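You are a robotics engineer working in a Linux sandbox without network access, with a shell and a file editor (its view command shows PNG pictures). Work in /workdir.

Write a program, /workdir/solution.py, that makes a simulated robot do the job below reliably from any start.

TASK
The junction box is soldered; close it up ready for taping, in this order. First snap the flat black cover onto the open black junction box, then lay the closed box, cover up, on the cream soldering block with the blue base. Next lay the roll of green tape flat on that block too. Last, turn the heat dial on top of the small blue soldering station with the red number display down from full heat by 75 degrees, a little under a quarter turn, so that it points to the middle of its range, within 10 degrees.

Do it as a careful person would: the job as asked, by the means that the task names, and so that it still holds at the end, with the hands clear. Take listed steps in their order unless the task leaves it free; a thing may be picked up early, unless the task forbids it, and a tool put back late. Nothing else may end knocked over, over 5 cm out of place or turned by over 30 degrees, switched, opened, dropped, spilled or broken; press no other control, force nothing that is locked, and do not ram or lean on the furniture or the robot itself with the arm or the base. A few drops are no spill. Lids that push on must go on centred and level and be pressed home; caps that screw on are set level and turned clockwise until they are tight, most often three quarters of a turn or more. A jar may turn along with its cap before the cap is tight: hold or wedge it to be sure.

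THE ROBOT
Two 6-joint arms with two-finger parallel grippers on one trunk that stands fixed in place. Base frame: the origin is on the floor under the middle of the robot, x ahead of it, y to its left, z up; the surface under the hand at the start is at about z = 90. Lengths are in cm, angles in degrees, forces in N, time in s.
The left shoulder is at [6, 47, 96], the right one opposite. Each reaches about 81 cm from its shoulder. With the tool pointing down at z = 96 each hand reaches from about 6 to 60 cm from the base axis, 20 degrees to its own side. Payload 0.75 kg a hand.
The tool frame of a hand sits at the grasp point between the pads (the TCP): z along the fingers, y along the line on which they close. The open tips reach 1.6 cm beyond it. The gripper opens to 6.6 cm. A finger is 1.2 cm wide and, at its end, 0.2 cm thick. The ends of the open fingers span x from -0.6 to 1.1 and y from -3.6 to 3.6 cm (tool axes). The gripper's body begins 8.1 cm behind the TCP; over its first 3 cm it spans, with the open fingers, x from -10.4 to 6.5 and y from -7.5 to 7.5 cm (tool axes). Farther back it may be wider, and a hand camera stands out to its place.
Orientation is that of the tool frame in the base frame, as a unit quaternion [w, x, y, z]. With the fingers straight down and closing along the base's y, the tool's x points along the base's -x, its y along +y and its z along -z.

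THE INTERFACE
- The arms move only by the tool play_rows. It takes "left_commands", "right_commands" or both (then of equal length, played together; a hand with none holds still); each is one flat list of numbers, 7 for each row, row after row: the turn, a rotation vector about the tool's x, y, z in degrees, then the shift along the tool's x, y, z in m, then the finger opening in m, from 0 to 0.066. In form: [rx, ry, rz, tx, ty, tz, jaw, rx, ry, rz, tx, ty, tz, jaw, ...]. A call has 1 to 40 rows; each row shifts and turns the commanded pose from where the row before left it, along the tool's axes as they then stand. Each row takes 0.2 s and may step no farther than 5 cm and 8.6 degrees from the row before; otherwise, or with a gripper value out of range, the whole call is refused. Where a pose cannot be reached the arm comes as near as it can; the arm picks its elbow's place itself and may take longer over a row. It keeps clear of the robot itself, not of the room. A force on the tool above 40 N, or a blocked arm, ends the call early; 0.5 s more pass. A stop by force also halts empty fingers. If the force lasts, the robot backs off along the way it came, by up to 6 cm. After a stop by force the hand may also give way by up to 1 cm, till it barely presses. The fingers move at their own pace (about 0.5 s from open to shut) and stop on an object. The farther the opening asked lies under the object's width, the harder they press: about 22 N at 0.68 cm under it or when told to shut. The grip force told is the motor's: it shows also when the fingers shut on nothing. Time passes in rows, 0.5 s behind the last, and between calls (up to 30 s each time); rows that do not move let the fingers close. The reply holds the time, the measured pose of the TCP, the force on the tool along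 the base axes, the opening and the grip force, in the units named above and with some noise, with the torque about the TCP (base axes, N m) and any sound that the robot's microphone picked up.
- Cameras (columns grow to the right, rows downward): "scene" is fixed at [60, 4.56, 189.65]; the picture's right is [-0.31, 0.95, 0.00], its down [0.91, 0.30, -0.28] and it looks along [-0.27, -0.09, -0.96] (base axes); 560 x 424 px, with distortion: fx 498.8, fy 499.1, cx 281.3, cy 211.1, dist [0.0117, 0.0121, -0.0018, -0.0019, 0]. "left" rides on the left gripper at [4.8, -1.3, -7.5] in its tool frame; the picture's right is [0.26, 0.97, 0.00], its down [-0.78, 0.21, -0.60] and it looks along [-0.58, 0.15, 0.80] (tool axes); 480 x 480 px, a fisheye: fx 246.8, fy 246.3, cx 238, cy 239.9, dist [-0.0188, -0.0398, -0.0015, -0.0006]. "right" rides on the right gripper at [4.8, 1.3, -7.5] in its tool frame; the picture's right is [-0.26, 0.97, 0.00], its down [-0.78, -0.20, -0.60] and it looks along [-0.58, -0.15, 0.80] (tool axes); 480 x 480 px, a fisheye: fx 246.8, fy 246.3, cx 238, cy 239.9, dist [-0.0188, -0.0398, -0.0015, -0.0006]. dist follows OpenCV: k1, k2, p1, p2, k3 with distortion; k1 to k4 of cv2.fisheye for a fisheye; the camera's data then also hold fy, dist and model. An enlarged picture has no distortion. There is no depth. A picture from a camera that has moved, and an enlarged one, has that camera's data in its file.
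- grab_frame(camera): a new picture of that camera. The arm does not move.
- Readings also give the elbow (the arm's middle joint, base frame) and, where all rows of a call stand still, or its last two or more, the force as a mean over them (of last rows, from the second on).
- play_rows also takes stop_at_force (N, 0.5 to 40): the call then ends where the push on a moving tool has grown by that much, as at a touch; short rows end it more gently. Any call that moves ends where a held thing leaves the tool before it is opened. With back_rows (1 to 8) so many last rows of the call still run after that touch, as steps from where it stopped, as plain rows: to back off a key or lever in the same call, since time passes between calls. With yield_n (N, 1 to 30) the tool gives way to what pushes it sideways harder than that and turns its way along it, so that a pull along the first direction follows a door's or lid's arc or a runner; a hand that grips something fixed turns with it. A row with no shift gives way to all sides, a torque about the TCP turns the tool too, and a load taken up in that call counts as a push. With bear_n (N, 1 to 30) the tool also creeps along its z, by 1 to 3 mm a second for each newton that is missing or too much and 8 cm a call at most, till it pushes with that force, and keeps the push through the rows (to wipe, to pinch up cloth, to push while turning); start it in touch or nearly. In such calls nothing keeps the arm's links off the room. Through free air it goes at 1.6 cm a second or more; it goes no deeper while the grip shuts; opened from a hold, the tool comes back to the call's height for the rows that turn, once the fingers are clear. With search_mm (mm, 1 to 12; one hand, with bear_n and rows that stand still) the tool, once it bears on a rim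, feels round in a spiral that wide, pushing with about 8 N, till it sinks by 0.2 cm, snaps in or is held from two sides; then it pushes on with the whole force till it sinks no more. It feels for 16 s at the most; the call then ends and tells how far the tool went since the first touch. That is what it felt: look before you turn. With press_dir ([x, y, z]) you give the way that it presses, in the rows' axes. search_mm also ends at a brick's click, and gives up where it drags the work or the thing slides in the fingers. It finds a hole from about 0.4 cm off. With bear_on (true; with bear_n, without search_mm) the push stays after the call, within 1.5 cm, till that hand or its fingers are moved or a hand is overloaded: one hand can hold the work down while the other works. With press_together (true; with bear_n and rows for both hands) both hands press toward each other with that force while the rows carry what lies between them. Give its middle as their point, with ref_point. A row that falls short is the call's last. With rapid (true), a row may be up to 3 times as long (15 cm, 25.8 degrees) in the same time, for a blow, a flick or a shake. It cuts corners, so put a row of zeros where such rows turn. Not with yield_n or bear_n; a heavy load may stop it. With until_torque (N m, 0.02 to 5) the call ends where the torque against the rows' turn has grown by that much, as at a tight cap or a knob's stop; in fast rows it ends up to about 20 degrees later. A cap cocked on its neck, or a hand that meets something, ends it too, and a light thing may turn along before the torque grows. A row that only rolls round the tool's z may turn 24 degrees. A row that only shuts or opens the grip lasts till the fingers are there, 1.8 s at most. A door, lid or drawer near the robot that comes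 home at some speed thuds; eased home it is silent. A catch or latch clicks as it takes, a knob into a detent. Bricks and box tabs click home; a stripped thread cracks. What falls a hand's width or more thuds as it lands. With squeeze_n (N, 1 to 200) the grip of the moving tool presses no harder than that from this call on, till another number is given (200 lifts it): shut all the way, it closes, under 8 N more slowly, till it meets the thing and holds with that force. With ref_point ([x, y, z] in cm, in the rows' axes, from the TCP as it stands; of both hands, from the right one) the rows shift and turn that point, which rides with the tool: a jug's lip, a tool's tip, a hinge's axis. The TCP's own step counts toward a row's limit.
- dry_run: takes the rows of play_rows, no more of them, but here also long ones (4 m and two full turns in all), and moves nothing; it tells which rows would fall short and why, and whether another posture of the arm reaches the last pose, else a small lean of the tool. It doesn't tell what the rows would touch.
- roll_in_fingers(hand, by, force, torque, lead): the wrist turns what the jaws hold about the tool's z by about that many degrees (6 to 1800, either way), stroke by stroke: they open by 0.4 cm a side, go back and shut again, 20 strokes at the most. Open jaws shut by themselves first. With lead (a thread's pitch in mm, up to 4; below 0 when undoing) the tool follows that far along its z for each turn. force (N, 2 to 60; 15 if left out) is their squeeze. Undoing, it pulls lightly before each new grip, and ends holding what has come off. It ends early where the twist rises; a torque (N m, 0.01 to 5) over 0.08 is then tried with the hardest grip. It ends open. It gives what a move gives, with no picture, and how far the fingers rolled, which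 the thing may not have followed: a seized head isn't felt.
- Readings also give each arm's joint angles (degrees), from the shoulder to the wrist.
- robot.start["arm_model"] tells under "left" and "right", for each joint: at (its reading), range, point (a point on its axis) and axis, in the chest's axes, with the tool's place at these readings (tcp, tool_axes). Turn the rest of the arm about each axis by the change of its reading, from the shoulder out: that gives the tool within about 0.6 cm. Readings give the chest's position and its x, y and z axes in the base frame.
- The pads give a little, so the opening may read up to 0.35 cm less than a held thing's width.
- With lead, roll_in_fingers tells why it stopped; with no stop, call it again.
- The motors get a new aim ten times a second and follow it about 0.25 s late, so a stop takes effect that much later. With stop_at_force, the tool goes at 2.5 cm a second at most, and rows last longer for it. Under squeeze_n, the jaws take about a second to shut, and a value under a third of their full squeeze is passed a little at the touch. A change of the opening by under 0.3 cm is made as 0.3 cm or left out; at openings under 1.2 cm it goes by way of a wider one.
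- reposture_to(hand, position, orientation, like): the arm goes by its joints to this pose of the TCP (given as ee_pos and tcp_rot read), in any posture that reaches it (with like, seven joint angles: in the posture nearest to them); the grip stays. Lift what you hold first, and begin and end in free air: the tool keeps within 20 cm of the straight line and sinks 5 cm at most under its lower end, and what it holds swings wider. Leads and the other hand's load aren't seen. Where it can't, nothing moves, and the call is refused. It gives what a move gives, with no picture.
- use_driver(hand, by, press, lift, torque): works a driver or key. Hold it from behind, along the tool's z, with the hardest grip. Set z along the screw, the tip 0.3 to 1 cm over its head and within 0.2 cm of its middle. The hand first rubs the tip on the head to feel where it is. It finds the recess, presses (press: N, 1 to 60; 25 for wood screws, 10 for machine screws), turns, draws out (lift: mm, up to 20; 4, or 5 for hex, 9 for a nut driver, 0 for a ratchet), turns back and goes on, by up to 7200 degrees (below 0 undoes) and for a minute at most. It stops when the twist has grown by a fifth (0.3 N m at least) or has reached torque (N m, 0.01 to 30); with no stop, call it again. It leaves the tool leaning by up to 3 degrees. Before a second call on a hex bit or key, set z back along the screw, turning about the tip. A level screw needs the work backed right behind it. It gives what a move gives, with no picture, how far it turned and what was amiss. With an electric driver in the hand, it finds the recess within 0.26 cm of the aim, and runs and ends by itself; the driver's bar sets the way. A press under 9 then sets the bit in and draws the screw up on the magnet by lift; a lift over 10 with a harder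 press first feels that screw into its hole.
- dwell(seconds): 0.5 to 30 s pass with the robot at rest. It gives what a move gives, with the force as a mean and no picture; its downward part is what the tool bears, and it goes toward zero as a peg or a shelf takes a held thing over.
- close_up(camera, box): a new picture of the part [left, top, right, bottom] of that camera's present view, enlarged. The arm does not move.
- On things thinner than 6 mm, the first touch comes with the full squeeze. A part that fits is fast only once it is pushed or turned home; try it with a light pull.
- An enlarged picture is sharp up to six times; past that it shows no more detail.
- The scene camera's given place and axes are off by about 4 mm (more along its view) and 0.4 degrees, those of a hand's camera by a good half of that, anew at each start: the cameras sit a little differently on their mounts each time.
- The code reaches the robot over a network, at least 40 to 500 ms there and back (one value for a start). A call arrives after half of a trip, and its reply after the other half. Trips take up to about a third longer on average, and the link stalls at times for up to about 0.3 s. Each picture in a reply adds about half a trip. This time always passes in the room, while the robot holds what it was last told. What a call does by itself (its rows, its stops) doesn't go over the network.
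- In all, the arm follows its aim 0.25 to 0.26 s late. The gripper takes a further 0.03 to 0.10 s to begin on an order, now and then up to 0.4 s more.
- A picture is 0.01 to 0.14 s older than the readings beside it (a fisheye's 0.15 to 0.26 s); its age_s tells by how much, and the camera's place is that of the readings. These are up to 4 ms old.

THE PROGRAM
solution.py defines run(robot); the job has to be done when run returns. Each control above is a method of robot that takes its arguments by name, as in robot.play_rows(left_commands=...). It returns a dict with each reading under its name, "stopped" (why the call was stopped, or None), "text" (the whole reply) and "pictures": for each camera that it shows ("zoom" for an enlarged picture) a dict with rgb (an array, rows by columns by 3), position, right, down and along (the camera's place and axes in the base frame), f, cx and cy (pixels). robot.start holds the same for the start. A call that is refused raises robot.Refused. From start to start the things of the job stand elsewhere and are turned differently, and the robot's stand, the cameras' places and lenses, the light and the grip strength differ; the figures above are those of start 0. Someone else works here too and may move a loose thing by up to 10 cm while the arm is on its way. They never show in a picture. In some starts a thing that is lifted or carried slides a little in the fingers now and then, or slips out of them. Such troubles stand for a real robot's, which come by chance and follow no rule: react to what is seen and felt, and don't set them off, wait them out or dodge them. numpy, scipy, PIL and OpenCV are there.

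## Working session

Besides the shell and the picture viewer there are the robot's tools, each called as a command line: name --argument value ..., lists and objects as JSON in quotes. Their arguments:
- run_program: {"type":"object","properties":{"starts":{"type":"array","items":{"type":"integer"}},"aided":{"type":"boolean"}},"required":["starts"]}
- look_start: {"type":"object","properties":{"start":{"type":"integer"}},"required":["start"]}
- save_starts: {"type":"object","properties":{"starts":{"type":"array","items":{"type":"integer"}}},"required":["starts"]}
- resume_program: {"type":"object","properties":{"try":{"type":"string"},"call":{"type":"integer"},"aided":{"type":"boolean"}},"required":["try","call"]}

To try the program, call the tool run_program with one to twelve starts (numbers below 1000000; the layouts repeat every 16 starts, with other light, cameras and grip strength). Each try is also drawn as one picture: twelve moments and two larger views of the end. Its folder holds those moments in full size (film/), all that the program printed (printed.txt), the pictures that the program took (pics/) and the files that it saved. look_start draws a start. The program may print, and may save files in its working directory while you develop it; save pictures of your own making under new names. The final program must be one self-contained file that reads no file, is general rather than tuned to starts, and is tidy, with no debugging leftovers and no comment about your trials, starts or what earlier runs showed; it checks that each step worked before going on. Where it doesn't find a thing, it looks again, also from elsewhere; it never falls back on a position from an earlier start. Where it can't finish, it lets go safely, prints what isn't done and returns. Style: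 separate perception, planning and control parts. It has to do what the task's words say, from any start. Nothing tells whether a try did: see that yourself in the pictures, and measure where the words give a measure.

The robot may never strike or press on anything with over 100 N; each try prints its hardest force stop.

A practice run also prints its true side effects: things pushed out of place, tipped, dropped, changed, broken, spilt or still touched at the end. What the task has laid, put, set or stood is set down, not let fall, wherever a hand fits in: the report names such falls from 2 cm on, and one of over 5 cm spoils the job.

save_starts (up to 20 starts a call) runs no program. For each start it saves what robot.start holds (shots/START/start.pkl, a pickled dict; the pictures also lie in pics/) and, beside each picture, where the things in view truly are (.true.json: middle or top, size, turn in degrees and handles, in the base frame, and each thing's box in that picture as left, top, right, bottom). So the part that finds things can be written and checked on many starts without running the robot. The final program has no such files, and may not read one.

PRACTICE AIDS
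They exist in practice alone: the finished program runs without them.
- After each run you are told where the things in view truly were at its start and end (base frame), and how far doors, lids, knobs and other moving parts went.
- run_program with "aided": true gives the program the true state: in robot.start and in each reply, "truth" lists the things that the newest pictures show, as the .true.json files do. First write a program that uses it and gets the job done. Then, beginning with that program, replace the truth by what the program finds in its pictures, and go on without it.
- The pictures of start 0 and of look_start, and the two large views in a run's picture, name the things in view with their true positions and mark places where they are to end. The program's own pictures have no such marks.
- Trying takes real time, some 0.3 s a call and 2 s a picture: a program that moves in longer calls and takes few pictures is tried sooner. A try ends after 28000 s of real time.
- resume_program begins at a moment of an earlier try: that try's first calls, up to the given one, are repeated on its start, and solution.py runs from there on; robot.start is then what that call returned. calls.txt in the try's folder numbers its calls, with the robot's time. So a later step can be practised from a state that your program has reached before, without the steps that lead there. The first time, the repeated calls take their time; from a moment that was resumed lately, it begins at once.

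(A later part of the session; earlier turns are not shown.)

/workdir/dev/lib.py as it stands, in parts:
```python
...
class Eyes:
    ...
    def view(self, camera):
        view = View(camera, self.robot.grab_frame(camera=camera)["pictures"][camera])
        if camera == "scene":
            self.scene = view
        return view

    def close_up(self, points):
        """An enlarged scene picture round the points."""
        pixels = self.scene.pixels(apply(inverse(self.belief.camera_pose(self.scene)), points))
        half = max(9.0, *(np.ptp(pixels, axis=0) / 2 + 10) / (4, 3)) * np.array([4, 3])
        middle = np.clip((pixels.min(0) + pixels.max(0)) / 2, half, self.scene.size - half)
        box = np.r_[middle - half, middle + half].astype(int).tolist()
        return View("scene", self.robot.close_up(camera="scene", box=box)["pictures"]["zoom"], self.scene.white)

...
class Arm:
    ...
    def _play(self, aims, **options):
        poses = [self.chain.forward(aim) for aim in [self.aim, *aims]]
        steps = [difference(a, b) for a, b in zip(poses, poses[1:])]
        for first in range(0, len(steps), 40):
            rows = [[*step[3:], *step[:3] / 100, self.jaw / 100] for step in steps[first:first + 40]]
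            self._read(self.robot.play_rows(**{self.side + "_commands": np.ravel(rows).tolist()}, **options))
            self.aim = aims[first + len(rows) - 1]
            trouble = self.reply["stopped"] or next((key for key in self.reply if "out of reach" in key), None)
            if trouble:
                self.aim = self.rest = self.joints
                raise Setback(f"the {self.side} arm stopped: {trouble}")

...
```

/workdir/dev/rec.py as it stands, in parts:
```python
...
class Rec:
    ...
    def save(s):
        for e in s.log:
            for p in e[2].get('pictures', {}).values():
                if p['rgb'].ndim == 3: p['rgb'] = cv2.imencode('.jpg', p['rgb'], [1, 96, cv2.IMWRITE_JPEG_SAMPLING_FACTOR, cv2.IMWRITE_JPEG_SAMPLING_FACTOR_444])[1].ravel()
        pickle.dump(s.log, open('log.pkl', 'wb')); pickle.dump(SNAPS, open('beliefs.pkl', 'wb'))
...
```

run_program --starts '[1008,1009,1010,1011,1012,1013,1014,1015,1016,1017,1018,1019]'

```text
start 1008: the program ran to its end; ended at 200 s after 137 calls; force stops 0; side effects: none; picture: runs/031_start1008/film.png
truly, at the start (base frame, cm): middle junction box middle [39.9, 0.6, 90.8], turned -167.0 degrees; soldering block top [57.5, 14.7, 92.0], turned -91.0 degrees; insulating tape middle [43.8, 25.3, 90.9], turned 168.0 degrees; soldering heat dial middle [68.0, -15.0, 98.5], turned to 75.0 degrees (shut -75.0, open 75.0); flux dish middle [32.0, 20.0, 91.4], turned -90.0 degrees; middle junction box lid middle [32.0, 4.0, 90.3], turned -90.0 degrees; soldering iron middle [48.7, -8.3, 95.0], turned -90.0 degrees; soldering iron cord middle [40.1, -17.2, 90.8]; soldering iron stand middle [50.7, -8.5, 93.6], turned -90.0 degrees; soldering block middle [57.5, 14.7,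 91.0], turned -91.0 degrees; soldering tip cleaner middle [54.5, -1.5, 92.1], turned -90.0 degrees; test button middle [60.5, 37.5, 105.6], slid to -0.0 (shut 0.0, open 0.5); grey bench drawer middle [40.2, 15.0, 73.9], slid to 0.0 (shut 0.0, open 36.0); cell tester power switch middle [60.5, 43.5, 105.7], turned to 8.0 degrees (shut 8.0, open -8.0)
truly, at the end (base frame, cm): middle junction box middle [56.6, 11.2, 92.8], turned 134.0 degrees; soldering block top [57.5, 14.7, 92.0], turned -91.0 degrees; insulating tape middle [56.5, 19.8, 92.9], turned 165.0 degrees; soldering heat dial middle [68.0, -15.0, 98.5], turned to 0.2 degrees (shut -75.0, open 75.0); flux dish middle [32.0, 20.0, 91.4], turned -90.0 degrees; soldering iron cord middle [40.1, -17.2, 90.8]; cell tester power switch middle [60.5, 43.5, 105.7], turned to 8.0 degrees (shut 8.0, open -8.0); test button middle [60.5, 37.5, 105.6], slid to -0.0 (shut 0.0, open 0.5)
truly, parts that move: soldering heat dial turns from -75 (shut) to 75 (open) degrees: 75 at the start, 0.2 to 75 on the way, 0.2 at the end; test button slides from 0 (shut) to 5 (open) mm: -0 at the start, -0 to -0 on the way, -0 at the end; grey bench drawer slides from 0 (shut) to 360 (open) mm: 0 at the start, 0 to 0 on the way, 0 at the end; cell tester power switch turns from 8 (shut) to -8 (open) degrees: 8 at the start, 8 to 8 on the way, 8 at the end; cell tester drawer slides from 0 (shut) to 165 (open) mm: 0 at the start, 0 to 0 on the way, 0 at the end; cell tester probe bars slides from 0 (shut) to 16 (open) mm: -0 at the start, -0 to -0 on the way, -0 at the end; stop button slides from 0 (shut) to 5 (open) mm: -0 at the start, -0 to -0 on the way, -0 at the end; air valve lever turns from 0 (shut) to 90 (open) degrees: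 90 at the start, 90 to 90 on the way, 90 at the end
Setback: the tape is not where it was

start 1009: the program ran to its end; ended at 228 s after 120 calls; force stops 0; side effects: none; picture: runs/031_start1009/film.png
truly, at the start (base frame, cm): middle junction box middle [40.3, 1.4, 90.8], turned -131.0 degrees; soldering block top [54.0, 14.0, 92.0], turned -92.0 degrees; insulating tape middle [39.9, 18.7, 90.9], turned -178.0 degrees; soldering heat dial middle [68.0, -15.0, 98.5], turned to 75.0 degrees (shut -75.0, open 75.0); flux dish middle [32.0, 20.0, 91.4], turned -90.0 degrees; middle junction box lid middle [32.0, 4.0, 90.3], turned -90.0 degrees; soldering iron middle [48.7, -8.3, 95.0], turned -90.0 degrees; soldering iron cord middle [40.1, -17.2, 90.8]; soldering iron stand middle [50.7, -8.5, 93.6], turned -90.0 degrees; soldering block middle [54.0, 14.0, 91.0], turned -92.0 degrees; soldering tip cleaner middle [54.5, -1.5, 92.1], turned -90.0 degrees; test button middle [60.5, 37.5, 105.6], slid to -0.0 (shut 0.0, open 0.5); grey bench drawer middle [40.2, 15.0, 73.9], slid to 0.0 (shut 0.0, open 36.0); cell tester power switch middle [60.5, 43.5, 105.7], turned to 8.0 degrees (shut 8.0, open -8.0)
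truly, at the end (base frame, cm): middle junction box middle [54.0, 9.5, 92.8], turned -47.0 degrees; soldering block top [54.0, 14.0, 92.0], turned -92.0 degrees; insulating tape middle [53.0, 18.9, 92.9], turned -162.0 degrees; soldering heat dial middle [68.0, -15.0, 98.5], turned to 0.2 degrees (shut -75.0, open 75.0); flux dish middle [32.0, 20.0, 91.4], turned -90.0 degrees; soldering iron cord middle [40.1, -17.2, 90.8]
truly, parts that move: soldering heat dial turns from -75 (shut) to 75 (open) degrees: 75 at the start, -0.2 to 75 on the way, 0.2 at the end; test button slides from 0 (shut) to 5 (open) mm: -0 at the start, -0 to -0 on the way, -0 at the end; grey bench drawer slides from 0 (shut) to 360 (open) mm: 0 at the start, 0 to 0 on the way, 0 at the end; cell tester power switch turns from 8 (shut) to -8 (open) degrees: 8 at the start, 8 to 8 on the way, 8 at the end; cell tester drawer slides from 0 (shut) to 165 (open) mm: 0 at the start, 0 to 0 on the way, 0 at the end; cell tester probe bars slides from 0 (shut) to 16 (open) mm: -0 at the start, -0 to -0 on the way, -0 at the end; air valve lever turns from 0 (shut) to 90 (open) degrees: 90 at the start, 90 to 90 on the way, 90 at the end

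start 1010: the program ran to its end; ended at 182 s after 130 calls; force stops 0; side effects: none; picture: runs/031_start1010/film.png
truly, at the start (base frame, cm): middle junction box middle [39.6, -1.2, 90.8], turned 13.0 degrees; soldering block top [57.3, 11.4, 92.0], turned 79.0 degrees; insulating tape middle [41.0, 11.8, 90.9], turned -81.0 degrees; soldering heat dial middle [68.0, -20.0, 98.5], turned to 75.0 degrees (shut -75.0, open 75.0); flux dish middle [32.0, 15.0, 91.4], turned -90.0 degrees; middle junction box lid middle [32.0, -1.0, 90.3], turned -90.0 degrees; soldering iron middle [48.7, -13.3, 95.0], turned -90.0 degrees; soldering iron cord middle [40.1, -22.2, 90.8]; soldering iron stand middle [50.7, -13.5, 93.6], turned -90.0 degrees; soldering tip cleaner middle [54.5, -6.5, 92.1], turned -90.0 degrees; soldering block middle [57.3, 11.4, 91.0], turned 79.0 degrees; grey bench drawer middle [40.2, 10.0, 73.9], slid to 0.0 (shut 0.0, open 36.0); test button middle [60.5, 32.5, 105.6], slid to -0.0 (shut 0.0, open 0.5)
truly, at the end (base frame, cm): middle junction box middle [56.5, 7.0, 92.8], turned -55.0 degrees; soldering block top [57.3, 11.4, 92.0], turned 79.0 degrees; insulating tape middle [58.0, 16.6, 92.9], turned -69.0 degrees; soldering heat dial middle [68.0, -20.0, 98.5], turned to 0.5 degrees (shut -75.0, open 75.0); soldering iron cord middle [40.1, -22.2, 90.8]; flux dish middle [32.0, 15.0, 91.4], turned -90.0 degrees; cell tester power switch middle [60.5, 38.5, 105.7], turned to 8.0 degrees (shut 8.0, open -8.0); test button middle [60.5, 32.5, 105.6], slid to -0.0 (shut 0.0, open 0.5); soldering iron middle [48.7, -13.3, 95.0], turned -90.0 degrees
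truly, parts that move: soldering heat dial turns from -75 (shut) to 75 (open) degrees: 75 at the start, 0.5 to 75 on the way, 0.5 at the end; grey bench drawer slides from 0 (shut) to 360 (open) mm: 0 at the start, 0 to 0 on the way, 0 at the end; test button slides from 0 (shut) to 5 (open) mm: -0 at the start, -0 to -0 on the way, -0 at the end; cell tester power switch turns from 8 (shut) to -8 (open) degrees: 8 at the start, 8 to 8 on the way, 8 at the end; cell tester drawer slides from 0 (shut) to 165 (open) mm: 0 at the start, 0 to 0 on the way, 0 at the end; cell tester probe bars slides from 0 (shut) to 16 (open) mm: -0 at the start, -0 to -0 on the way, -0 at the end; air valve lever turns from 0 (shut) to 90 (open) degrees: 90 at the start, 90 to 90 on the way, 90 at the end

start 1011: the program ran to its end; ended at 196 s after 132 calls; force stops 0; side effects: none; picture: runs/031_start1011/film.png
truly, at the start (base frame, cm): middle junction box middle [41.3, 18.4, 90.8], turned 165.0 degrees; soldering block top [59.3, 20.7, 92.0], turned 82.0 degrees; insulating tape middle [41.1, 34.1, 90.9], turned -26.0 degrees; soldering heat dial middle [68.0, -10.0, 98.5], turned to 75.0 degrees (shut -75.0, open 75.0); flux dish middle [32.0, 25.0, 91.4], turned -90.0 degrees; middle junction box lid middle [32.0, 9.0, 90.3], turned -90.0 degrees; test button middle [60.5, 42.5, 105.6], slid to -0.0 (shut 0.0, open 0.5); soldering block middle [59.3, 20.7, 91.0], turned 82.0 degrees; soldering iron middle [48.8, -3.3, 95.0], turned -90.0 degrees; cell tester power switch middle [60.5, 48.5, 105.7], turned to 8.0 degrees (shut 8.0, open -8.0); soldering tip cleaner middle [54.5, 3.5, 92.1], turned -90.0 degrees; soldering iron stand middle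 [50.8, -3.5, 93.6], turned -90.0 degrees; cell tester drawer middle [60.2, 52.5, 93.1], slid to 0.0 (shut 0.0, open 16.5); cell tester middle [63.5, 52.5, 97.5], turned -90.0 degrees; soldering iron cord middle [40.1, -12.2, 90.8]
truly, at the end (base frame, cm): middle junction box middle [58.1, 17.2, 92.8], turned 127.0 degrees; soldering block top [59.3, 20.7, 92.0], turned 82.0 degrees; insulating tape middle [59.9, 24.6, 92.9], turned 0.0 degrees; soldering heat dial middle [68.0, -10.0, 98.5], turned to -0.8 degrees (shut -75.0, open 75.0); flux dish middle [32.0, 25.0, 91.4], turned -90.0 degrees; test button middle [60.5, 42.5, 105.6], slid to -0.0 (shut 0.0, open 0.5); cell tester power switch middle [60.5, 48.5, 105.7], turned to 8.0 degrees (shut 8.0, open -8.0); soldering iron cord middle [40.1, -12.2, 90.8]
truly, parts that move: soldering heat dial turns from -75 (shut) to 75 (open) degrees: 75 at the start, -0.8 to 75 on the way, -0.8 at the end; test button slides from 0 (shut) to 5 (open) mm: -0 at the start, -0 to -0 on the way, -0 at the end; cell tester power switch turns from 8 (shut) to -8 (open) degrees: 8 at the start, 8 to 8 on the way, 8 at the end; cell tester drawer slides from 0 (shut) to 165 (open) mm: 0 at the start, 0 to 0 on the way, 0 at the end; grey bench drawer slides from 0 (shut) to 360 (open) mm: 0 at the start, 0 to 0 on the way, 0 at the end; cell tester probe bars slides from 0 (shut) to 16 (open) mm: -0 at the start, -0 to -0 on the way, -0 at the end; stop button slides from 0 (shut) to 5 (open) mm: -0 at the start, -0 to -0 on the way, -0 at the end; air valve lever turns from 0 (shut) to 90 (open) degrees: 90 at the start, 90 to 90 on the way, 90 at the end

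start 1012: the program ran to its end; ended at 344 s after 245 calls; force stops 0; side effects: none; picture: runs/031_start1012/film.png
truly, at the start (base frame, cm): middle junction box middle [38.4, -2.8, 90.8], turned -59.0 degrees; soldering block top [57.6, 8.3, 92.0], turned -171.0 degrees; insulating tape middle [39.8, 8.6, 90.9], turned 88.0 degrees; soldering heat dial middle [68.0, -25.0, 98.5], turned to 75.0 degrees (shut -75.0, open 75.0); flux dish middle [32.0, 10.0, 91.4], turned -90.0 degrees; soldering iron middle [48.7, -18.3, 95.0], turned -90.0 degrees; middle junction box lid middle [32.0, -6.0, 90.3], turned -90.0 degrees; soldering iron cord middle [40.1, -27.2, 90.8]; soldering iron stand middle [50.7, -18.5, 93.6], turned -90.0 degrees; soldering tip cleaner middle [54.5, -11.5, 92.1], turned -90.0 degrees; soldering block middle [57.6, 8.3, 91.0], turned -171.0 degrees; test button middle [60.5, 27.5, 105.6], slid to -0.0 (shut 0.0, open 0.5); grey bench drawer middle [40.2, 5.0, 73.9], slid to 0.0 (shut 0.0, open 36.0); cell tester power switch middle [60.5, 33.5, 105.7], turned to 8.0 degrees (shut 8.0, open -8.0)
truly, at the end (base frame, cm): middle junction box middle [61.0, 9.3, 92.8], turned -36.0 degrees; soldering block top [57.6, 8.3, 92.0], turned -171.0 degrees; insulating tape middle [52.6, 8.6, 92.9], turned 81.0 degrees; soldering heat dial middle [68.0, -25.0, 98.5], turned to -1.1 degrees (shut -75.0, open 75.0); soldering iron cord middle [40.1, -27.2, 90.8]; soldering iron middle [48.7, -18.3, 95.0], turned -90.0 degrees; cell tester power switch middle [60.5, 33.5, 105.7], turned to 8.0 degrees (shut 8.0, open -8.0); flux dish middle [32.0, 10.0, 91.4], turned -90.0 degrees; test button middle [60.5, 27.5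, 105.6], slid to -0.0 (shut 0.0, open 0.5); soldering iron stand middle [50.7, -18.5, 93.6], turned -90.0 degrees
truly, parts that move: soldering heat dial turns from -75 (shut) to 75 (open) degrees: 75 at the start, -1.3 to 75 on the way, -1.1 at the end; test button slides from 0 (shut) to 5 (open) mm: -0 at the start, -0 to -0 on the way, -0 at the end; grey bench drawer slides from 0 (shut) to 360 (open) mm: 0 at the start, 0 to 0 on the way, 0 at the end; cell tester power switch turns from 8 (shut) to -8 (open) degrees: 8 at the start, 8 to 8 on the way, 8 at the end; cell tester drawer slides from 0 (shut) to 165 (open) mm: 0 at the start, 0 to 0 on the way, 0 at the end; stop button slides from 0 (shut) to 5 (open) mm: -0 at the start, -0 to -0 on the way, -0 at the end; start button slides from 0 (shut) to 5 (open) mm: -0 at the start, -0 to -0 on the way, -0 at the end; air valve lever turns from 0 (shut) to 90 (open) degrees: 90 at the start, 90 to 90 on the way, 90 at the end

start 1013: the program ran to its end; ended at 213 s after 133 calls; force stops 0; side effects: none; picture: runs/031_start1013/film.png
truly, at the start (base frame, cm): middle junction box middle [43.6, 2.9, 90.8], turned -67.0 degrees; soldering block top [59.0, 14.0, 92.0], turned -92.0 degrees; insulating tape middle [45.5, 12.8, 90.9], turned 97.0 degrees; soldering heat dial middle [73.0, -15.0, 98.5], turned to 75.0 degrees (shut -75.0, open 75.0); flux dish middle [37.0, 20.0, 91.4], turned -90.0 degrees; middle junction box lid middle [37.0, 4.0, 90.3], turned -90.0 degrees; soldering iron cord middle [45.1, -17.2, 90.8]; soldering iron middle [53.8, -8.3, 95.0], turned -90.0 degrees; soldering block middle [59.0, 14.0, 91.0], turned -92.0 degrees; soldering iron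 stand middle [55.8, -8.5, 93.6], turned -90.0 degrees; soldering tip cleaner middle [59.5, -1.5, 92.1], turned -90.0 degrees; grey bench drawer middle [45.2, 15.0, 73.9], slid to 0.0 (shut 0.0, open 36.0); test button middle [65.5, 37.5, 105.6], slid to -0.0 (shut 0.0, open 0.5); cell tester power switch middle [65.5, 43.5, 105.7], turned to 8.0 degrees (shut 8.0, open -8.0)
truly, at the end (base frame, cm): middle junction box middle [59.4, 10.6, 92.8], turned -32.0 degrees; soldering block top [59.0, 14.0, 92.0], turned -92.0 degrees; insulating tape middle [58.9, 19.1, 92.9], turned 106.0 degrees; soldering heat dial middle [73.0, -15.0, 98.5], turned to 0.9 degrees (shut -75.0, open 75.0); flux dish middle [37.0, 20.0, 91.4], turned -90.0 degrees; soldering iron cord middle [45.1, -17.2, 90.8]
truly, parts that move: soldering heat dial turns from -75 (shut) to 75 (open) degrees: 75 at the start, 0.7 to 75 on the way, 0.9 at the end; grey bench drawer slides from 0 (shut) to 360 (open) mm: 0 at the start, 0 to 0 on the way, 0 at the end; test button slides from 0 (shut) to 5 (open) mm: -0 at the start, -0 to -0 on the way, -0 at the end; cell tester power switch turns from 8 (shut) to -8 (open) degrees: 8 at the start, 8 to 8 on the way, 8 at the end; cell tester drawer slides from 0 (shut) to 165 (open) mm: 0 at the start, 0 to 0 on the way, 0 at the end; belt dial turns from -40 (shut) to 40 (open) degrees: 40 at the start, 40 to 40 on the way, 40 at the end; air valve lever turns from 0 (shut) to 90 (open) degrees: 90 at the start, 90 to 90 on the way, 90 at the end
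Setback: the tape is not where it was

start 1014: the program ran to its end; ended at 204 s after 126 calls; force stops 0; side effects: none; picture: runs/031_start1014/film.png
truly, at the start (base frame, cm): middle junction box middle [36.1, 0.8, 90.8], turned 93.0 degrees; soldering block top [54.0, 14.0, 92.0], turned -92.0 degrees; insulating tape middle [41.0, 18.8, 90.9], turned 106.0 degrees; soldering heat dial middle [68.0, -15.0, 98.5], turned to 75.0 degrees (shut -75.0, open 75.0); flux dish middle [32.0, 20.0, 91.4], turned -90.0 degrees; middle junction box lid middle [32.0, 4.0, 90.3], turned -90.0 degrees; soldering iron middle [48.7, -8.3, 95.0], turned -90.0 degrees; soldering iron cord middle [40.1, -17.2, 90.8]; soldering iron stand middle [50.7, -8.5, 93.6], turned -90.0 degrees; soldering block middle [54.0, 14.0, 91.0], turned -92.0 degrees; soldering tip cleaner middle [54.5, -1.5, 92.1], turned -90.0 degrees; test button middle [60.5, 37.5, 105.6], slid to -0.0 (shut 0.0, open 0.5); grey bench drawer middle [40.2, 15.0, 73.9], slid to 0.0 (shut 0.0, open 36.0); cell tester power switch middle [60.5, 43.5, 105.7], turned to 8.0 degrees (shut 8.0, open -8.0)
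truly, at the end (base frame, cm): middle junction box middle [52.9, 10.4, 92.8], turned 134.0 degrees; soldering block top [54.0, 14.0, 92.0], turned -92.0 degrees; insulating tape middle [53.1, 18.9, 92.9], turned 122.0 degrees; soldering heat dial middle [68.0, -15.0, 98.5], turned to -0.1 degrees (shut -75.0, open 75.0); flux dish middle [32.0, 20.0, 91.4], turned -90.0 degrees; soldering iron cord middle [40.1, -17.2, 90.8]; test button middle [60.5, 37.5, 105.6], slid to -0.0 (shut 0.0, open 0.5); cell tester power switch middle [60.5, 43.5, 105.7], turned to 8.0 degrees (shut 8.0, open -8.0)
truly, parts that move: soldering heat dial turns from -75 (shut) to 75 (open) degrees: 75 at the start, -0.1 to 75 on the way, -0.1 at the end; test button slides from 0 (shut) to 5 (open) mm: -0 at the start, -0 to -0 on the way, -0 at the end; grey bench drawer slides from 0 (shut) to 360 (open) mm: 0 at the start, 0 to 0 on the way, 0 at the end; cell tester power switch turns from 8 (shut) to -8 (open) degrees: 8 at the start, 8 to 8 on the way, 8 at the end; cell tester drawer slides from 0 (shut) to 165 (open) mm: 0 at the start, 0 to 0 on the way, 0 at the end; cell tester probe bars slides from 0 (shut) to 16 (open) mm: -0 at the start, -0 to -0 on the way, -0 at the end; air valve lever turns from 0 (shut) to 90 (open) degrees: 90 at the start, 90 to 90 on the way, 90 at the end

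start 1015: the program ran to its end; ended at 262 s after 146 calls; force stops 0; side effects: none; picture: runs/031_start1015/film.png
truly, at the start (base frame, cm): middle junction box middle [38.7, 7.5, 90.8], turned 75.0 degrees; soldering block top [61.0, 24.1, 92.0], turned -99.0 degrees; insulating tape middle [45.5, 25.3, 90.9], turned -143.0 degrees; soldering heat dial middle [68.0, -10.0, 98.5], turned to 75.0 degrees (shut -75.0, open 75.0); soldering iron cord middle [40.1, -12.2, 90.8]; soldering iron middle [48.8, -3.3, 95.0], turned -90.0 degrees; flux dish middle [32.0, 25.0, 91.4], turned -90.0 degrees; middle junction box lid middle [32.0, 9.0, 90.3], turned -90.0 degrees; soldering iron stand middle [50.8, -3.5, 93.6], turned -90.0 degrees; soldering tip cleaner middle [54.5, 3.5, 92.1], turned -90.0 degrees; test button middle [60.5, 42.5, 105.6], slid to -0.0 (shut 0.0, open 0.5); soldering block middle [61.0, 24.1, 91.0], turned -99.0 degrees; grey bench drawer middle [40.2, 20.0, 73.9], slid to 0.0 (shut 0.0, open 36.0)
truly, at the end (base frame, cm): middle junction box middle [59.9, 22.2, 92.8], turned 141.0 degrees; soldering block top [61.0, 24.1, 92.0], turned -99.0 degrees; insulating tape middle [60.8, 29.2, 92.9], turned 141.0 degrees; soldering heat dial middle [68.0, -10.0, 98.5], turned to -0.5 degrees (shut -75.0, open 75.0); flux dish middle [32.0, 25.0, 91.4], turned -90.0 degrees; test button middle [60.5, 42.5, 105.6], slid to -0.0 (shut 0.0, open 0.5); soldering iron cord middle [40.1, -12.2, 90.8]
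truly, parts that move: soldering heat dial turns from -75 (shut) to 75 (open) degrees: 75 at the start, -0.5 to 75 on the way, -0.5 at the end; test button slides from 0 (shut) to 5 (open) mm: -0 at the start, -0 to -0 on the way, -0 at the end; grey bench drawer slides from 0 (shut) to 360 (open) mm: 0 at the start, 0 to 0 on the way, 0 at the end; cell tester power switch turns from 8 (shut) to -8 (open) degrees: 8 at the start, 8 to 8 on the way, 8 at the end; cell tester drawer slides from 0 (shut) to 165 (open) mm: 0 at the start, 0 to 0 on the way, 0 at the end; stop button slides from 0 (shut) to 5 (open) mm: -0 at the start, -0 to -0 on the way, -0 at the end; cell tester probe bars slides from 0 (shut) to 16 (open) mm: -0 at the start, -0 to -0 on the way, -0 at the end; air valve lever turns from 0 (shut) to 90 (open) degrees: 90 at the start, 90 to 90 on the way, 90 at the end

start 1016: the program ran to its end; ended at 194 s after 132 calls; force stops 0; side effects: none; picture: runs/031_start1016/film.png
truly, at the start (base frame, cm): middle junction box middle [42.5, 5.4, 90.8], turned 142.0 degrees; soldering block top [57.9, 16.7, 92.0], turned 86.0 degrees; insulating tape middle [31.7, 11.7, 90.9], turned 95.0 degrees; soldering heat dial middle [68.0, -15.0, 98.5], turned to 75.0 degrees (shut -75.0, open 75.0); flux dish middle [32.0, 20.0, 91.4], turned -90.0 degrees; middle junction box lid middle [32.0, 4.0, 90.3], turned -90.0 degrees; soldering iron middle [48.7, -8.3, 95.0], turned -90.0 degrees; soldering iron cord middle [40.1, -17.2, 90.8]; soldering iron stand middle [50.7, -8.5, 93.6], turned -90.0 degrees; soldering block middle [57.9, 16.7, 91.0], turned 86.0 degrees; soldering tip cleaner middle [54.5, -1.5, 92.1], turned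 -90.0 degrees; test button middle [60.5, 37.5, 105.6], slid to -0.0 (shut 0.0, open 0.5); grey bench drawer middle [40.2, 15.0, 73.9], slid to 0.0 (shut 0.0, open 36.0); cell tester power switch middle [60.5, 43.5, 105.7], turned to 8.0 degrees (shut 8.0, open -8.0)
truly, at the end (base frame, cm): middle junction box middle [56.9, 13.3, 92.8], turned 131.0 degrees; soldering block top [57.9, 16.7, 92.0], turned 86.0 degrees; insulating tape middle [57.3, 21.7, 92.9], turned 119.0 degrees; soldering heat dial middle [68.0, -15.0, 98.5], turned to 1.2 degrees (shut -75.0, open 75.0); flux dish middle [32.0, 20.0, 91.4], turned -90.0 degrees; soldering iron cord middle [40.1, -17.2, 90.8]; test button middle [60.5, 37.5, 105.6], slid to -0.0 (shut 0.0, open 0.5)
truly, parts that move: soldering heat dial turns from -75 (shut) to 75 (open) degrees: 75 at the start, 0.6 to 75 on the way, 1.2 at the end; test button slides from 0 (shut) to 5 (open) mm: -0 at the start, -0 to -0 on the way, -0 at the end; grey bench drawer slides from 0 (shut) to 360 (open) mm: 0 at the start, 0 to 0 on the way, 0 at the end; cell tester power switch turns from 8 (shut) to -8 (open) degrees: 8 at the start, 8 to 8 on the way, 8 at the end; cell tester drawer slides from 0 (shut) to 165 (open) mm: 0 at the start, 0 to 0 on the way, 0 at the end; air valve lever turns from 0 (shut) to 90 (open) degrees: 90 at the start, 90 to 90 on the way, 90 at the end
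Setback: the tape is not where it was

start 1017: the program ran to its end; ended at 206 s after 124 calls; force stops 0; side effects: none; picture: runs/031_start1017/film.png
truly, at the start (base frame, cm): middle junction box middle [38.8, 2.9, 90.8], turned -92.0 degrees; soldering block top [54.0, 14.0, 92.0], turned -92.0 degrees; insulating tape middle [41.4, 12.8, 90.9], turned -95.0 degrees; soldering heat dial middle [68.0, -15.0, 98.5], turned to 75.0 degrees (shut -75.0, open 75.0); flux dish middle [32.0, 20.0, 91.4], turned -90.0 degrees; middle junction box lid middle [32.0, 4.0, 90.3], turned -90.0 degrees; soldering iron cord middle [40.1, -17.2, 90.8]; soldering iron middle [48.7, -8.3, 95.0], turned -90.0 degrees; soldering block middle [54.0, 14.0, 91.0], turned -92.0 degrees; soldering iron stand middle [50.7, -8.5, 93.6], turned -90.0 degrees; soldering tip cleaner middle [54.5, -1.5, 92.1], turned -90.0 degrees; test button middle [60.5, 37.5, 105.6], slid to -0.0 (shut 0.0, open 0.5); grey bench drawer middle [40.2, 15.0, 73.9], slid to 0.0 (shut 0.0, open 36.0)
truly, at the end (base frame, cm): middle junction box middle [54.1, 9.4, 92.8], turned -47.0 degrees; soldering block top [54.0, 14.0, 92.0], turned -92.0 degrees; insulating tape middle [53.1, 17.9, 92.9], turned -62.0 degrees; soldering heat dial middle [68.0, -15.0, 98.5], turned to -0.1 degrees (shut -75.0, open 75.0); flux dish middle [32.0, 20.0, 91.4], turned -90.0 degrees; soldering iron cord middle [40.1, -17.2, 90.8]
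truly, parts that move: soldering heat dial turns from -75 (shut) to 75 (open) degrees: 75 at the start, -0.1 to 75 on the way, -0.1 at the end; test button slides from 0 (shut) to 5 (open) mm: -0 at the start, -0 to -0 on the way, -0 at the end; grey bench drawer slides from 0 (shut) to 360 (open) mm: 0 at the start, 0 to 0 on the way, 0 at the end; cell tester power switch turns from 8 (shut) to -8 (open) degrees: 8 at the start, 8 to 8 on the way, 8 at the end; cell tester drawer slides from 0 (shut) to 165 (open) mm: 0 at the start, 0 to 0 on the way, 0 at the end; gauge needle turns from -135 (shut) to 135 (open) degrees: 27 at the start, 27 to 27 on the way, 27 at the end; stop button slides from 0 (shut) to 5 (open) mm: -0 at the start, -0 to -0 on the way, -0 at the end; air valve lever turns from 0 (shut) to 90 (open) degrees: 90 at the start, 90 to 90 on the way, 90 at the end

start 1018: the program ran to its end; ended at 208 s after 124 calls; force stops 0; side effects: none; picture: runs/031_start1018/film.png
truly, at the start (base frame, cm): middle junction box middle [35.9, -7.9, 90.8], turned 20.0 degrees; soldering block top [59.0, 9.0, 92.0], turned -92.0 degrees; insulating tape middle [42.6, 24.4, 90.9], turned 81.0 degrees; soldering heat dial middle [73.0, -20.0, 98.5], turned to 75.0 degrees (shut -75.0, open 75.0); flux dish middle [37.0, 15.0, 91.4], turned -90.0 degrees; middle junction box lid middle [37.0, -1.0, 90.3], turned -90.0 degrees; soldering iron middle [53.7, -13.3, 95.0], turned -90.0 degrees; soldering iron cord middle [45.1, -22.2, 90.8]; soldering iron stand middle [55.7, -13.5, 93.6], turned -90.0 degrees; soldering block middle [59.0, 9.0, 91.0], turned -92.0 degrees; soldering tip cleaner middle [59.5, -6.5, 92.1],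 turned -90.0 degrees; grey bench drawer middle [45.2, 10.0, 73.9], slid to 0.0 (shut 0.0, open 36.0); test button middle [65.5, 32.5, 105.6], slid to -0.0 (shut 0.0, open 0.5)
truly, at the end (base frame, cm): middle junction box middle [58.2, 3.4, 92.8], turned 29.0 degrees; soldering block top [59.0, 9.0, 92.0], turned -92.0 degrees; insulating tape middle [57.8, 13.9, 92.9], turned 58.0 degrees; soldering heat dial middle [73.0, -20.0, 98.5], turned to 0.8 degrees (shut -75.0, open 75.0); flux dish middle [37.0, 15.0, 91.4], turned -90.0 degrees; soldering iron cord middle [45.1, -22.2, 90.8]
truly, parts that move: soldering heat dial turns from -75 (shut) to 75 (open) degrees: 75 at the start, 0.3 to 75 on the way, 0.8 at the end; grey bench drawer slides from 0 (shut) to 360 (open) mm: 0 at the start, 0 to 0 on the way, 0 at the end; test button slides from 0 (shut) to 5 (open) mm: -0 at the start, -0 to -0 on the way, -0 at the end; cell tester power switch turns from 8 (shut) to -8 (open) degrees: 8 at the start, 8 to 8 on the way, 8 at the end; cell tester drawer slides from 0 (shut) to 165 (open) mm: 0 at the start, 0 to 0 on the way, 0 at the end; cell tester probe bars slides from 0 (shut) to 16 (open) mm: -0 at the start, -0 to -0 on the way, -0 at the end; air valve lever turns from 0 (shut) to 90 (open) degrees: 90 at the start, 90 to 90 on the way, 90 at the end

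start 1019: the program ran to its end; ended at 203 s after 128 calls; force stops 0; side effects: none; picture: runs/031_start1019/film.png
truly, at the start (base frame, cm): middle junction box middle [44.2, 1.5, 90.8], turned 71.0 degrees; soldering block top [59.0, 9.0, 92.0], turned -92.0 degrees; insulating tape middle [46.0, 11.0, 90.9], turned -90.0 degrees; soldering heat dial middle [73.0, -20.0, 98.5], turned to 75.0 degrees (shut -75.0, open 75.0); flux dish middle [37.0, 15.0, 91.4], turned -90.0 degrees; soldering iron cord middle [45.1, -22.2, 90.8]; middle junction box lid middle [37.0, -1.0, 90.3], turned -90.0 degrees; soldering iron middle [53.8, -13.3, 95.0], turned -90.0 degrees; soldering iron stand middle [55.8, -13.5, 93.6], turned -90.0 degrees; soldering tip cleaner middle [59.5, -6.5, 92.1], turned -90.0 degrees; soldering block middle [59.0, 9.0, 91.0], turned -92.0 degrees; grey bench drawer middle [45.2, 10.0, 73.9], slid to 0.0 (shut 0.0, open 36.0); test button middle [65.5, 32.5, 105.6], slid to -0.0 (shut 0.0, open 0.5)
truly, at the end (base frame, cm): middle junction box middle [58.1, 5.3, 92.8], turned 133.0 degrees; soldering block top [59.0, 9.0, 92.0], turned -92.0 degrees; insulating tape middle [58.0, 14.0, 92.9], turned -74.0 degrees; soldering heat dial middle [73.0, -20.0, 98.5], turned to -0.3 degrees (shut -75.0, open 75.0); flux dish middle [37.0, 15.0, 91.4], turned -90.0 degrees; soldering iron cord middle [45.1, -22.2, 90.8]
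truly, parts that move: soldering heat dial turns from -75 (shut) to 75 (open) degrees: 75 at the start, -0.3 to 75 on the way, -0.3 at the end; grey bench drawer slides from 0 (shut) to 360 (open) mm: 0 at the start, 0 to 0 on the way, 0 at the end; test button slides from 0 (shut) to 5 (open) mm: -0 at the start, -0 to -0 on the way, -0 at the end; cell tester power switch turns from 8 (shut) to -8 (open) degrees: 8 at the start, 8 to 8 on the way, 8 at the end; cell tester drawer slides from 0 (shut) to 165 (open) mm: 0 at the start, 0 to 0 on the way, 0 at the end; cell tester probe bars slides from 0 (shut) to 16 (open) mm: -0 at the start, -0 to -0 on the way, -0 at the end; air valve lever turns from 0 (shut) to 90 (open) degrees: 90 at the start, 90 to 90 on the way, 90 at the end
```

View /workdir/runs/031_start1012/film.png

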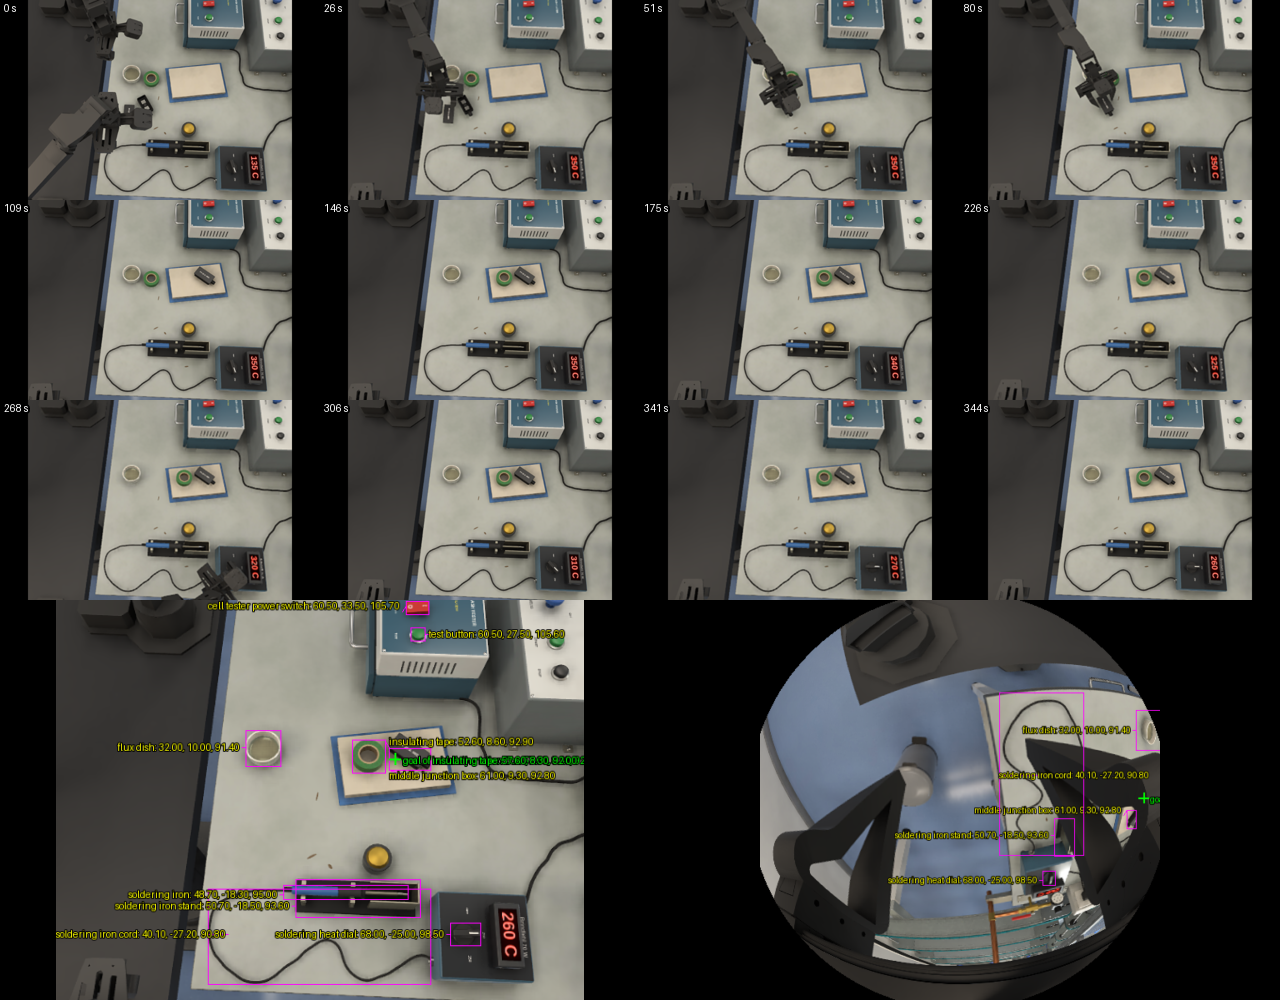

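```bash
cd /workdir && ls runs/031_start1012 && cut -c1-60 runs/031_start1012/calls.txt | awk '{printf "%s | ", $0} END{print ""}' | sed -e 's/play_rows/pr/g' -e 's/grab_frame/gf/g' -e 's/close_up/cu/g' -e 's/  */ /g' | cut -c1-3500
```

```text
calls.txt
film
film.png
pics
printed.txt
solution.py
1 2.0 s pr | 2 5.0 s pr | 3 5.1 s gf | 4 7.5 s pr | 5 10.1 s pr | 6 10.3 s gf | 7 10.8 s gf | 8 11.5 s cu | 9 12.7 s cu | 10 13.2 s gf | 11 13.5 s cu | 12 15.8 s cu | 13 16.8 s gf | 14 17.8 s cu | 15 25.7 s pr | 16 25.8 s gf | 17 29.1 s pr | 18 29.2 s gf | 19 31.4 s pr | 20 33.1 s pr | 21 33.2 s gf | 22 35.2 s pr | 23 37.0 s pr | 24 37.1 s gf | 25 40.6 s pr | 26 40.8 s gf | 27 45.4 s pr | 28 45.5 s gf | 29 48.5 s pr | 30 49.6 s pr | 31 51.4 s pr | 32 53.0 s pr | 33 54.7 s pr | 34 56.3 s pr | 35 57.9 s pr | 36 60.0 s pr | 37 61.9 s pr | 38 66.2 s pr | 39 66.3 s gf | 40 66.5 s cu | 41 67.0 s cu | 42 67.4 s gf | 43 67.6 s cu | 44 68.0 s cu | 45 74.1 s pr | 46 74.2 s gf | 47 77.5 s pr | 48 77.6 s gf | 49 80.3 s pr | 50 82.4 s pr | 51 82.5 s gf | 52 85.4 s pr | 53 87.2 s pr | 54 87.4 s gf | 55 93.7 s pr | 56 93.9 s gf | 57 96.2 s pr | 58 98.1 s pr | 59 99.7 s pr | 60 101.6 s pr | 61 103.5 s pr | 62 107.5 s pr | 63 107.7 s gf | 64 107.9 s cu | 65 108.2 s cu | 66 108.6 s gf | 67 108.8 s cu | 68 109.3 s cu | 69 114.9 s pr | 70 115.0 s gf | 71 118.3 s pr | 72 118.5 s gf | 73 120.2 s pr | 74 122.3 s pr | 75 122.4 s gf | 76 124.2 s pr | 77 126.1 s pr | 78 126.2 s gf | 79 130.2 s pr | 80 130.3 s gf | 81 131.9 s pr | 82 132.9 s pr | 83 134.0 s pr | 84 135.8 s pr | 85 137.5 s pr | 86 138.7 s pr | 87 140.6 s pr | 88 144.7 s pr | 89 144.8 s gf | 90 145.0 s cu | 91 145.4 s cu | 92 145.8 s gf | 93 146.0 s cu | 94 146.5 s cu | 95 147.1 s cu | 96 147.6 s cu | 97 151.5 s pr | 98 151.6 s gf | 99 155.9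 s pr | 100 156.0 s gf | 101 157.7 s pr | 102 158.8 s pr | 103 160.6 s pr | 104 161.7 s pr | 105 163.6 s pr | 106 163.7 s cu | 107 165.7 s pr | 108 167.5 s pr | 109 169.4 s pr | 110 173.4 s pr | 111 173.5 s gf | 112 173.7 s cu | 113 174.3 s cu | 114 174.7 s gf | 115 175.0 s cu | 116 175.5 s cu | 117 176.2 s cu | 118 176.7 s cu | 119 180.7 s pr | 120 180.8 s gf | 121 184.7 s pr | 122 184.9 s gf | 123 187.5 s pr | 124 189.4 s pr | 125 191.0 s pr | 126 191.2 s cu | 127 192.6 s pr | 128 194.5 s pr | 129 196.4 s pr | 130 200.3 s pr | 131 200.5 s gf | 132 200.7 s cu | 133 201.2 s cu | 134 201.6 s gf | 135 201.9 s cu | 136 202.4 s cu | 137 203.1 s cu | 138 203.6 s cu | 139 207.5 s pr | 140 207.6 s gf | 141 211.4 s pr | 142 211.5 s gf | 143 213.9 s pr | 144 215.6 s pr | 145 217.3 s pr | 146 217.4 s cu | 147 218.8 s pr | 148 220.6 s pr | 149 222.5 s pr | 150 226.4 s pr | 151 226.5 s gf | 152 226.8 s cu | 153 227.2 s cu | 154 227.7 s gf | 155 227.9 s cu | 156 228.5 s cu | 157 229.0 s cu | 158 229.4 s cu | 159 233.3 s pr | 160 233.4 s gf | 161 237.0 s pr | 162 237.2 s gf | 163 239.5 s pr | 164 241.4 s pr | 165 243.0 s pr | 166 243.2 s cu | 167 244.5 s pr | 168 246.4 s pr | 169 248.2 s pr | 170 252.2 s pr | 171 252.3 s gf | 172 252.5 s cu | 173 253.0 s cu | 174 253.4 s gf | 175 253.7 s cu | 176 254.1 s cu | 177 254.8 s cu | 178 255.2 s cu | 179 259.0 s pr | 180 259.2 s gf | 181 263.5 s pr | 182 263.7 s gf | 183 266.2 s pr | 184 268.1 s pr | 185 269.9 s pr | 186 270.1 s cu | 187 271.4 s pr | 188 273.2 s pr | 189 275.1 s pr | 190 279.0 s pr | 191 279.2 s gf | 192 279.4 s cu | 193 279.9 s cu | 194 280.3 s gf | 195 280.5 s cu | 196 281.0 s cu | 197 281.6 s cu | 198 282.0 s cu | 199 285.9 s pr | 200 286.0 s gf | 201 290.2 s pr | 202 290.4 s gf | 203 292.6 s pr | 204 294.3 s pr | 205 295.9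 s pr | 206 296.1 s cu | 207 297.4 s pr | 208 299.2 s pr | 209 301.1 s pr | 210 305.0 s pr | 211 305.1 s gf | 212 305.4 s cu | 213 305.8 s cu | 214 306.2 s gf | 215 306.5 s cu | 216 307.0 s cu |
```

```bash
cd /workdir && ls runs/031_start1012/pics | grep png | tr '\n' ' ' | cut -c1-1600; echo; cat runs/031_start1012/pics/000_scene.json 2>/dev/null | head -c 600
```

```text
000_left.png 000_right.png 000_scene.png 004_left.png 008_right.png 009_scene.png 010_zoom.png 011_zoom.png 012_scene.png 013_zoom.png 014_zoom.png 015_scene.png 016_zoom.png 019_left.png 021_left.png 025_left.png 029_left.png 031_left.png 034_left.png 048_scene.png 049_zoom.png 050_zoom.png 051_scene.png 052_zoom.png 053_zoom.png 056_left.png 058_left.png 062_left.png 066_left.png 069_left.png 078_scene.png 079_zoom.png 080_zoom.png 081_scene.png 082_zoom.png 083_zoom.png 086_left.png 088_left.png 092_left.png 095_left.png 098_left.png 108_scene.png 109_zoom.png 110_zoom.png 111_scene.png 112_zoom.png 113_zoom.png 114_zoom.png 115_zoom.png 117_right.png 120_right.png 126_zoom.png 132_scene.png 133_zoom.png 134_zoom.png 135_scene.png 136_zoom.png 137_zoom.png 138_zoom.png 139_zoom.png 141_right.png 144_right.png 148_zoom.png 154_scene.png 155_zoom.png 156_zoom.png 157_scene.png 158_zoom.png 159_zoom.png 160_zoom.png 161_zoom.png 163_right.png 165_right.png 170_zoom.png 176_scene.png 177_zoom.png 178_zoom.png 179_scene.png 180_zoom.png 181_zoom.png 182_zoom.png 183_zoom.png 185_right.png 187_right.png 192_zoom.png 197_scene.png 198_zoom.png 199_zoom.png 200_scene.png 201_zoom.png 202_zoom.png 203_zoom.png 204_zoom.png 206_right.png 208_right.png 213_zoom.png 218_scene.png 219_zoom.png 220_zoom.png 221_scene.png 222_zoom.png 223_zoom.png 224_zoom.png 225_zoom.png 227_right.png 229_right.png 234_zoom.png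 239_scene.png 240_zoom.png 241_zoom.png 242_scene.png 243_zoom.png 244_zoom.png 245_zoom.png 246_zoom.png 248_right.png 250_right.png 255_zoom.png 257_zoom.png 259_zoom.png 26

{"position": [44.67, -35.16, 184.31], "right": [0.9992, 0.0387, 0.0], "down": [0.0363, -0.9358, -0.3507], "along": [-0.0136, 0.3504, -0.9365], "f": 554.2, "cx": 281.3, "cy": 211.1, "fy": 554.5, "dist": [0.0117, 0.0121, -0.0018, -0.0019, 0], "model": "radial", "age_s": 0.087}
```

```bash
cd /workdir && python3 - <<'E'
from PIL import Image
ids=['115_zoom','126_zoom','148_zoom','170_zoom','213_zoom','234_zoom','255_zoom','257_zoom']
ims=[Image.open(f'runs/031_start1012/pics/{i}.png').convert('RGB') for i in ids]
print([i.size for i in ims])
W,H=360,270
o=Image.new('RGB',(W*4,H*2))
for k,i in enumerate(ims): o.paste(i.resize((W,H)),(k%4*W,k//4*H))
o.save('view/a.png')
E
```

```text
[(560, 420), (560, 420), (560, 420), (560, 420), (560, 420), (560, 420), (560, 420), (560, 420)]
```

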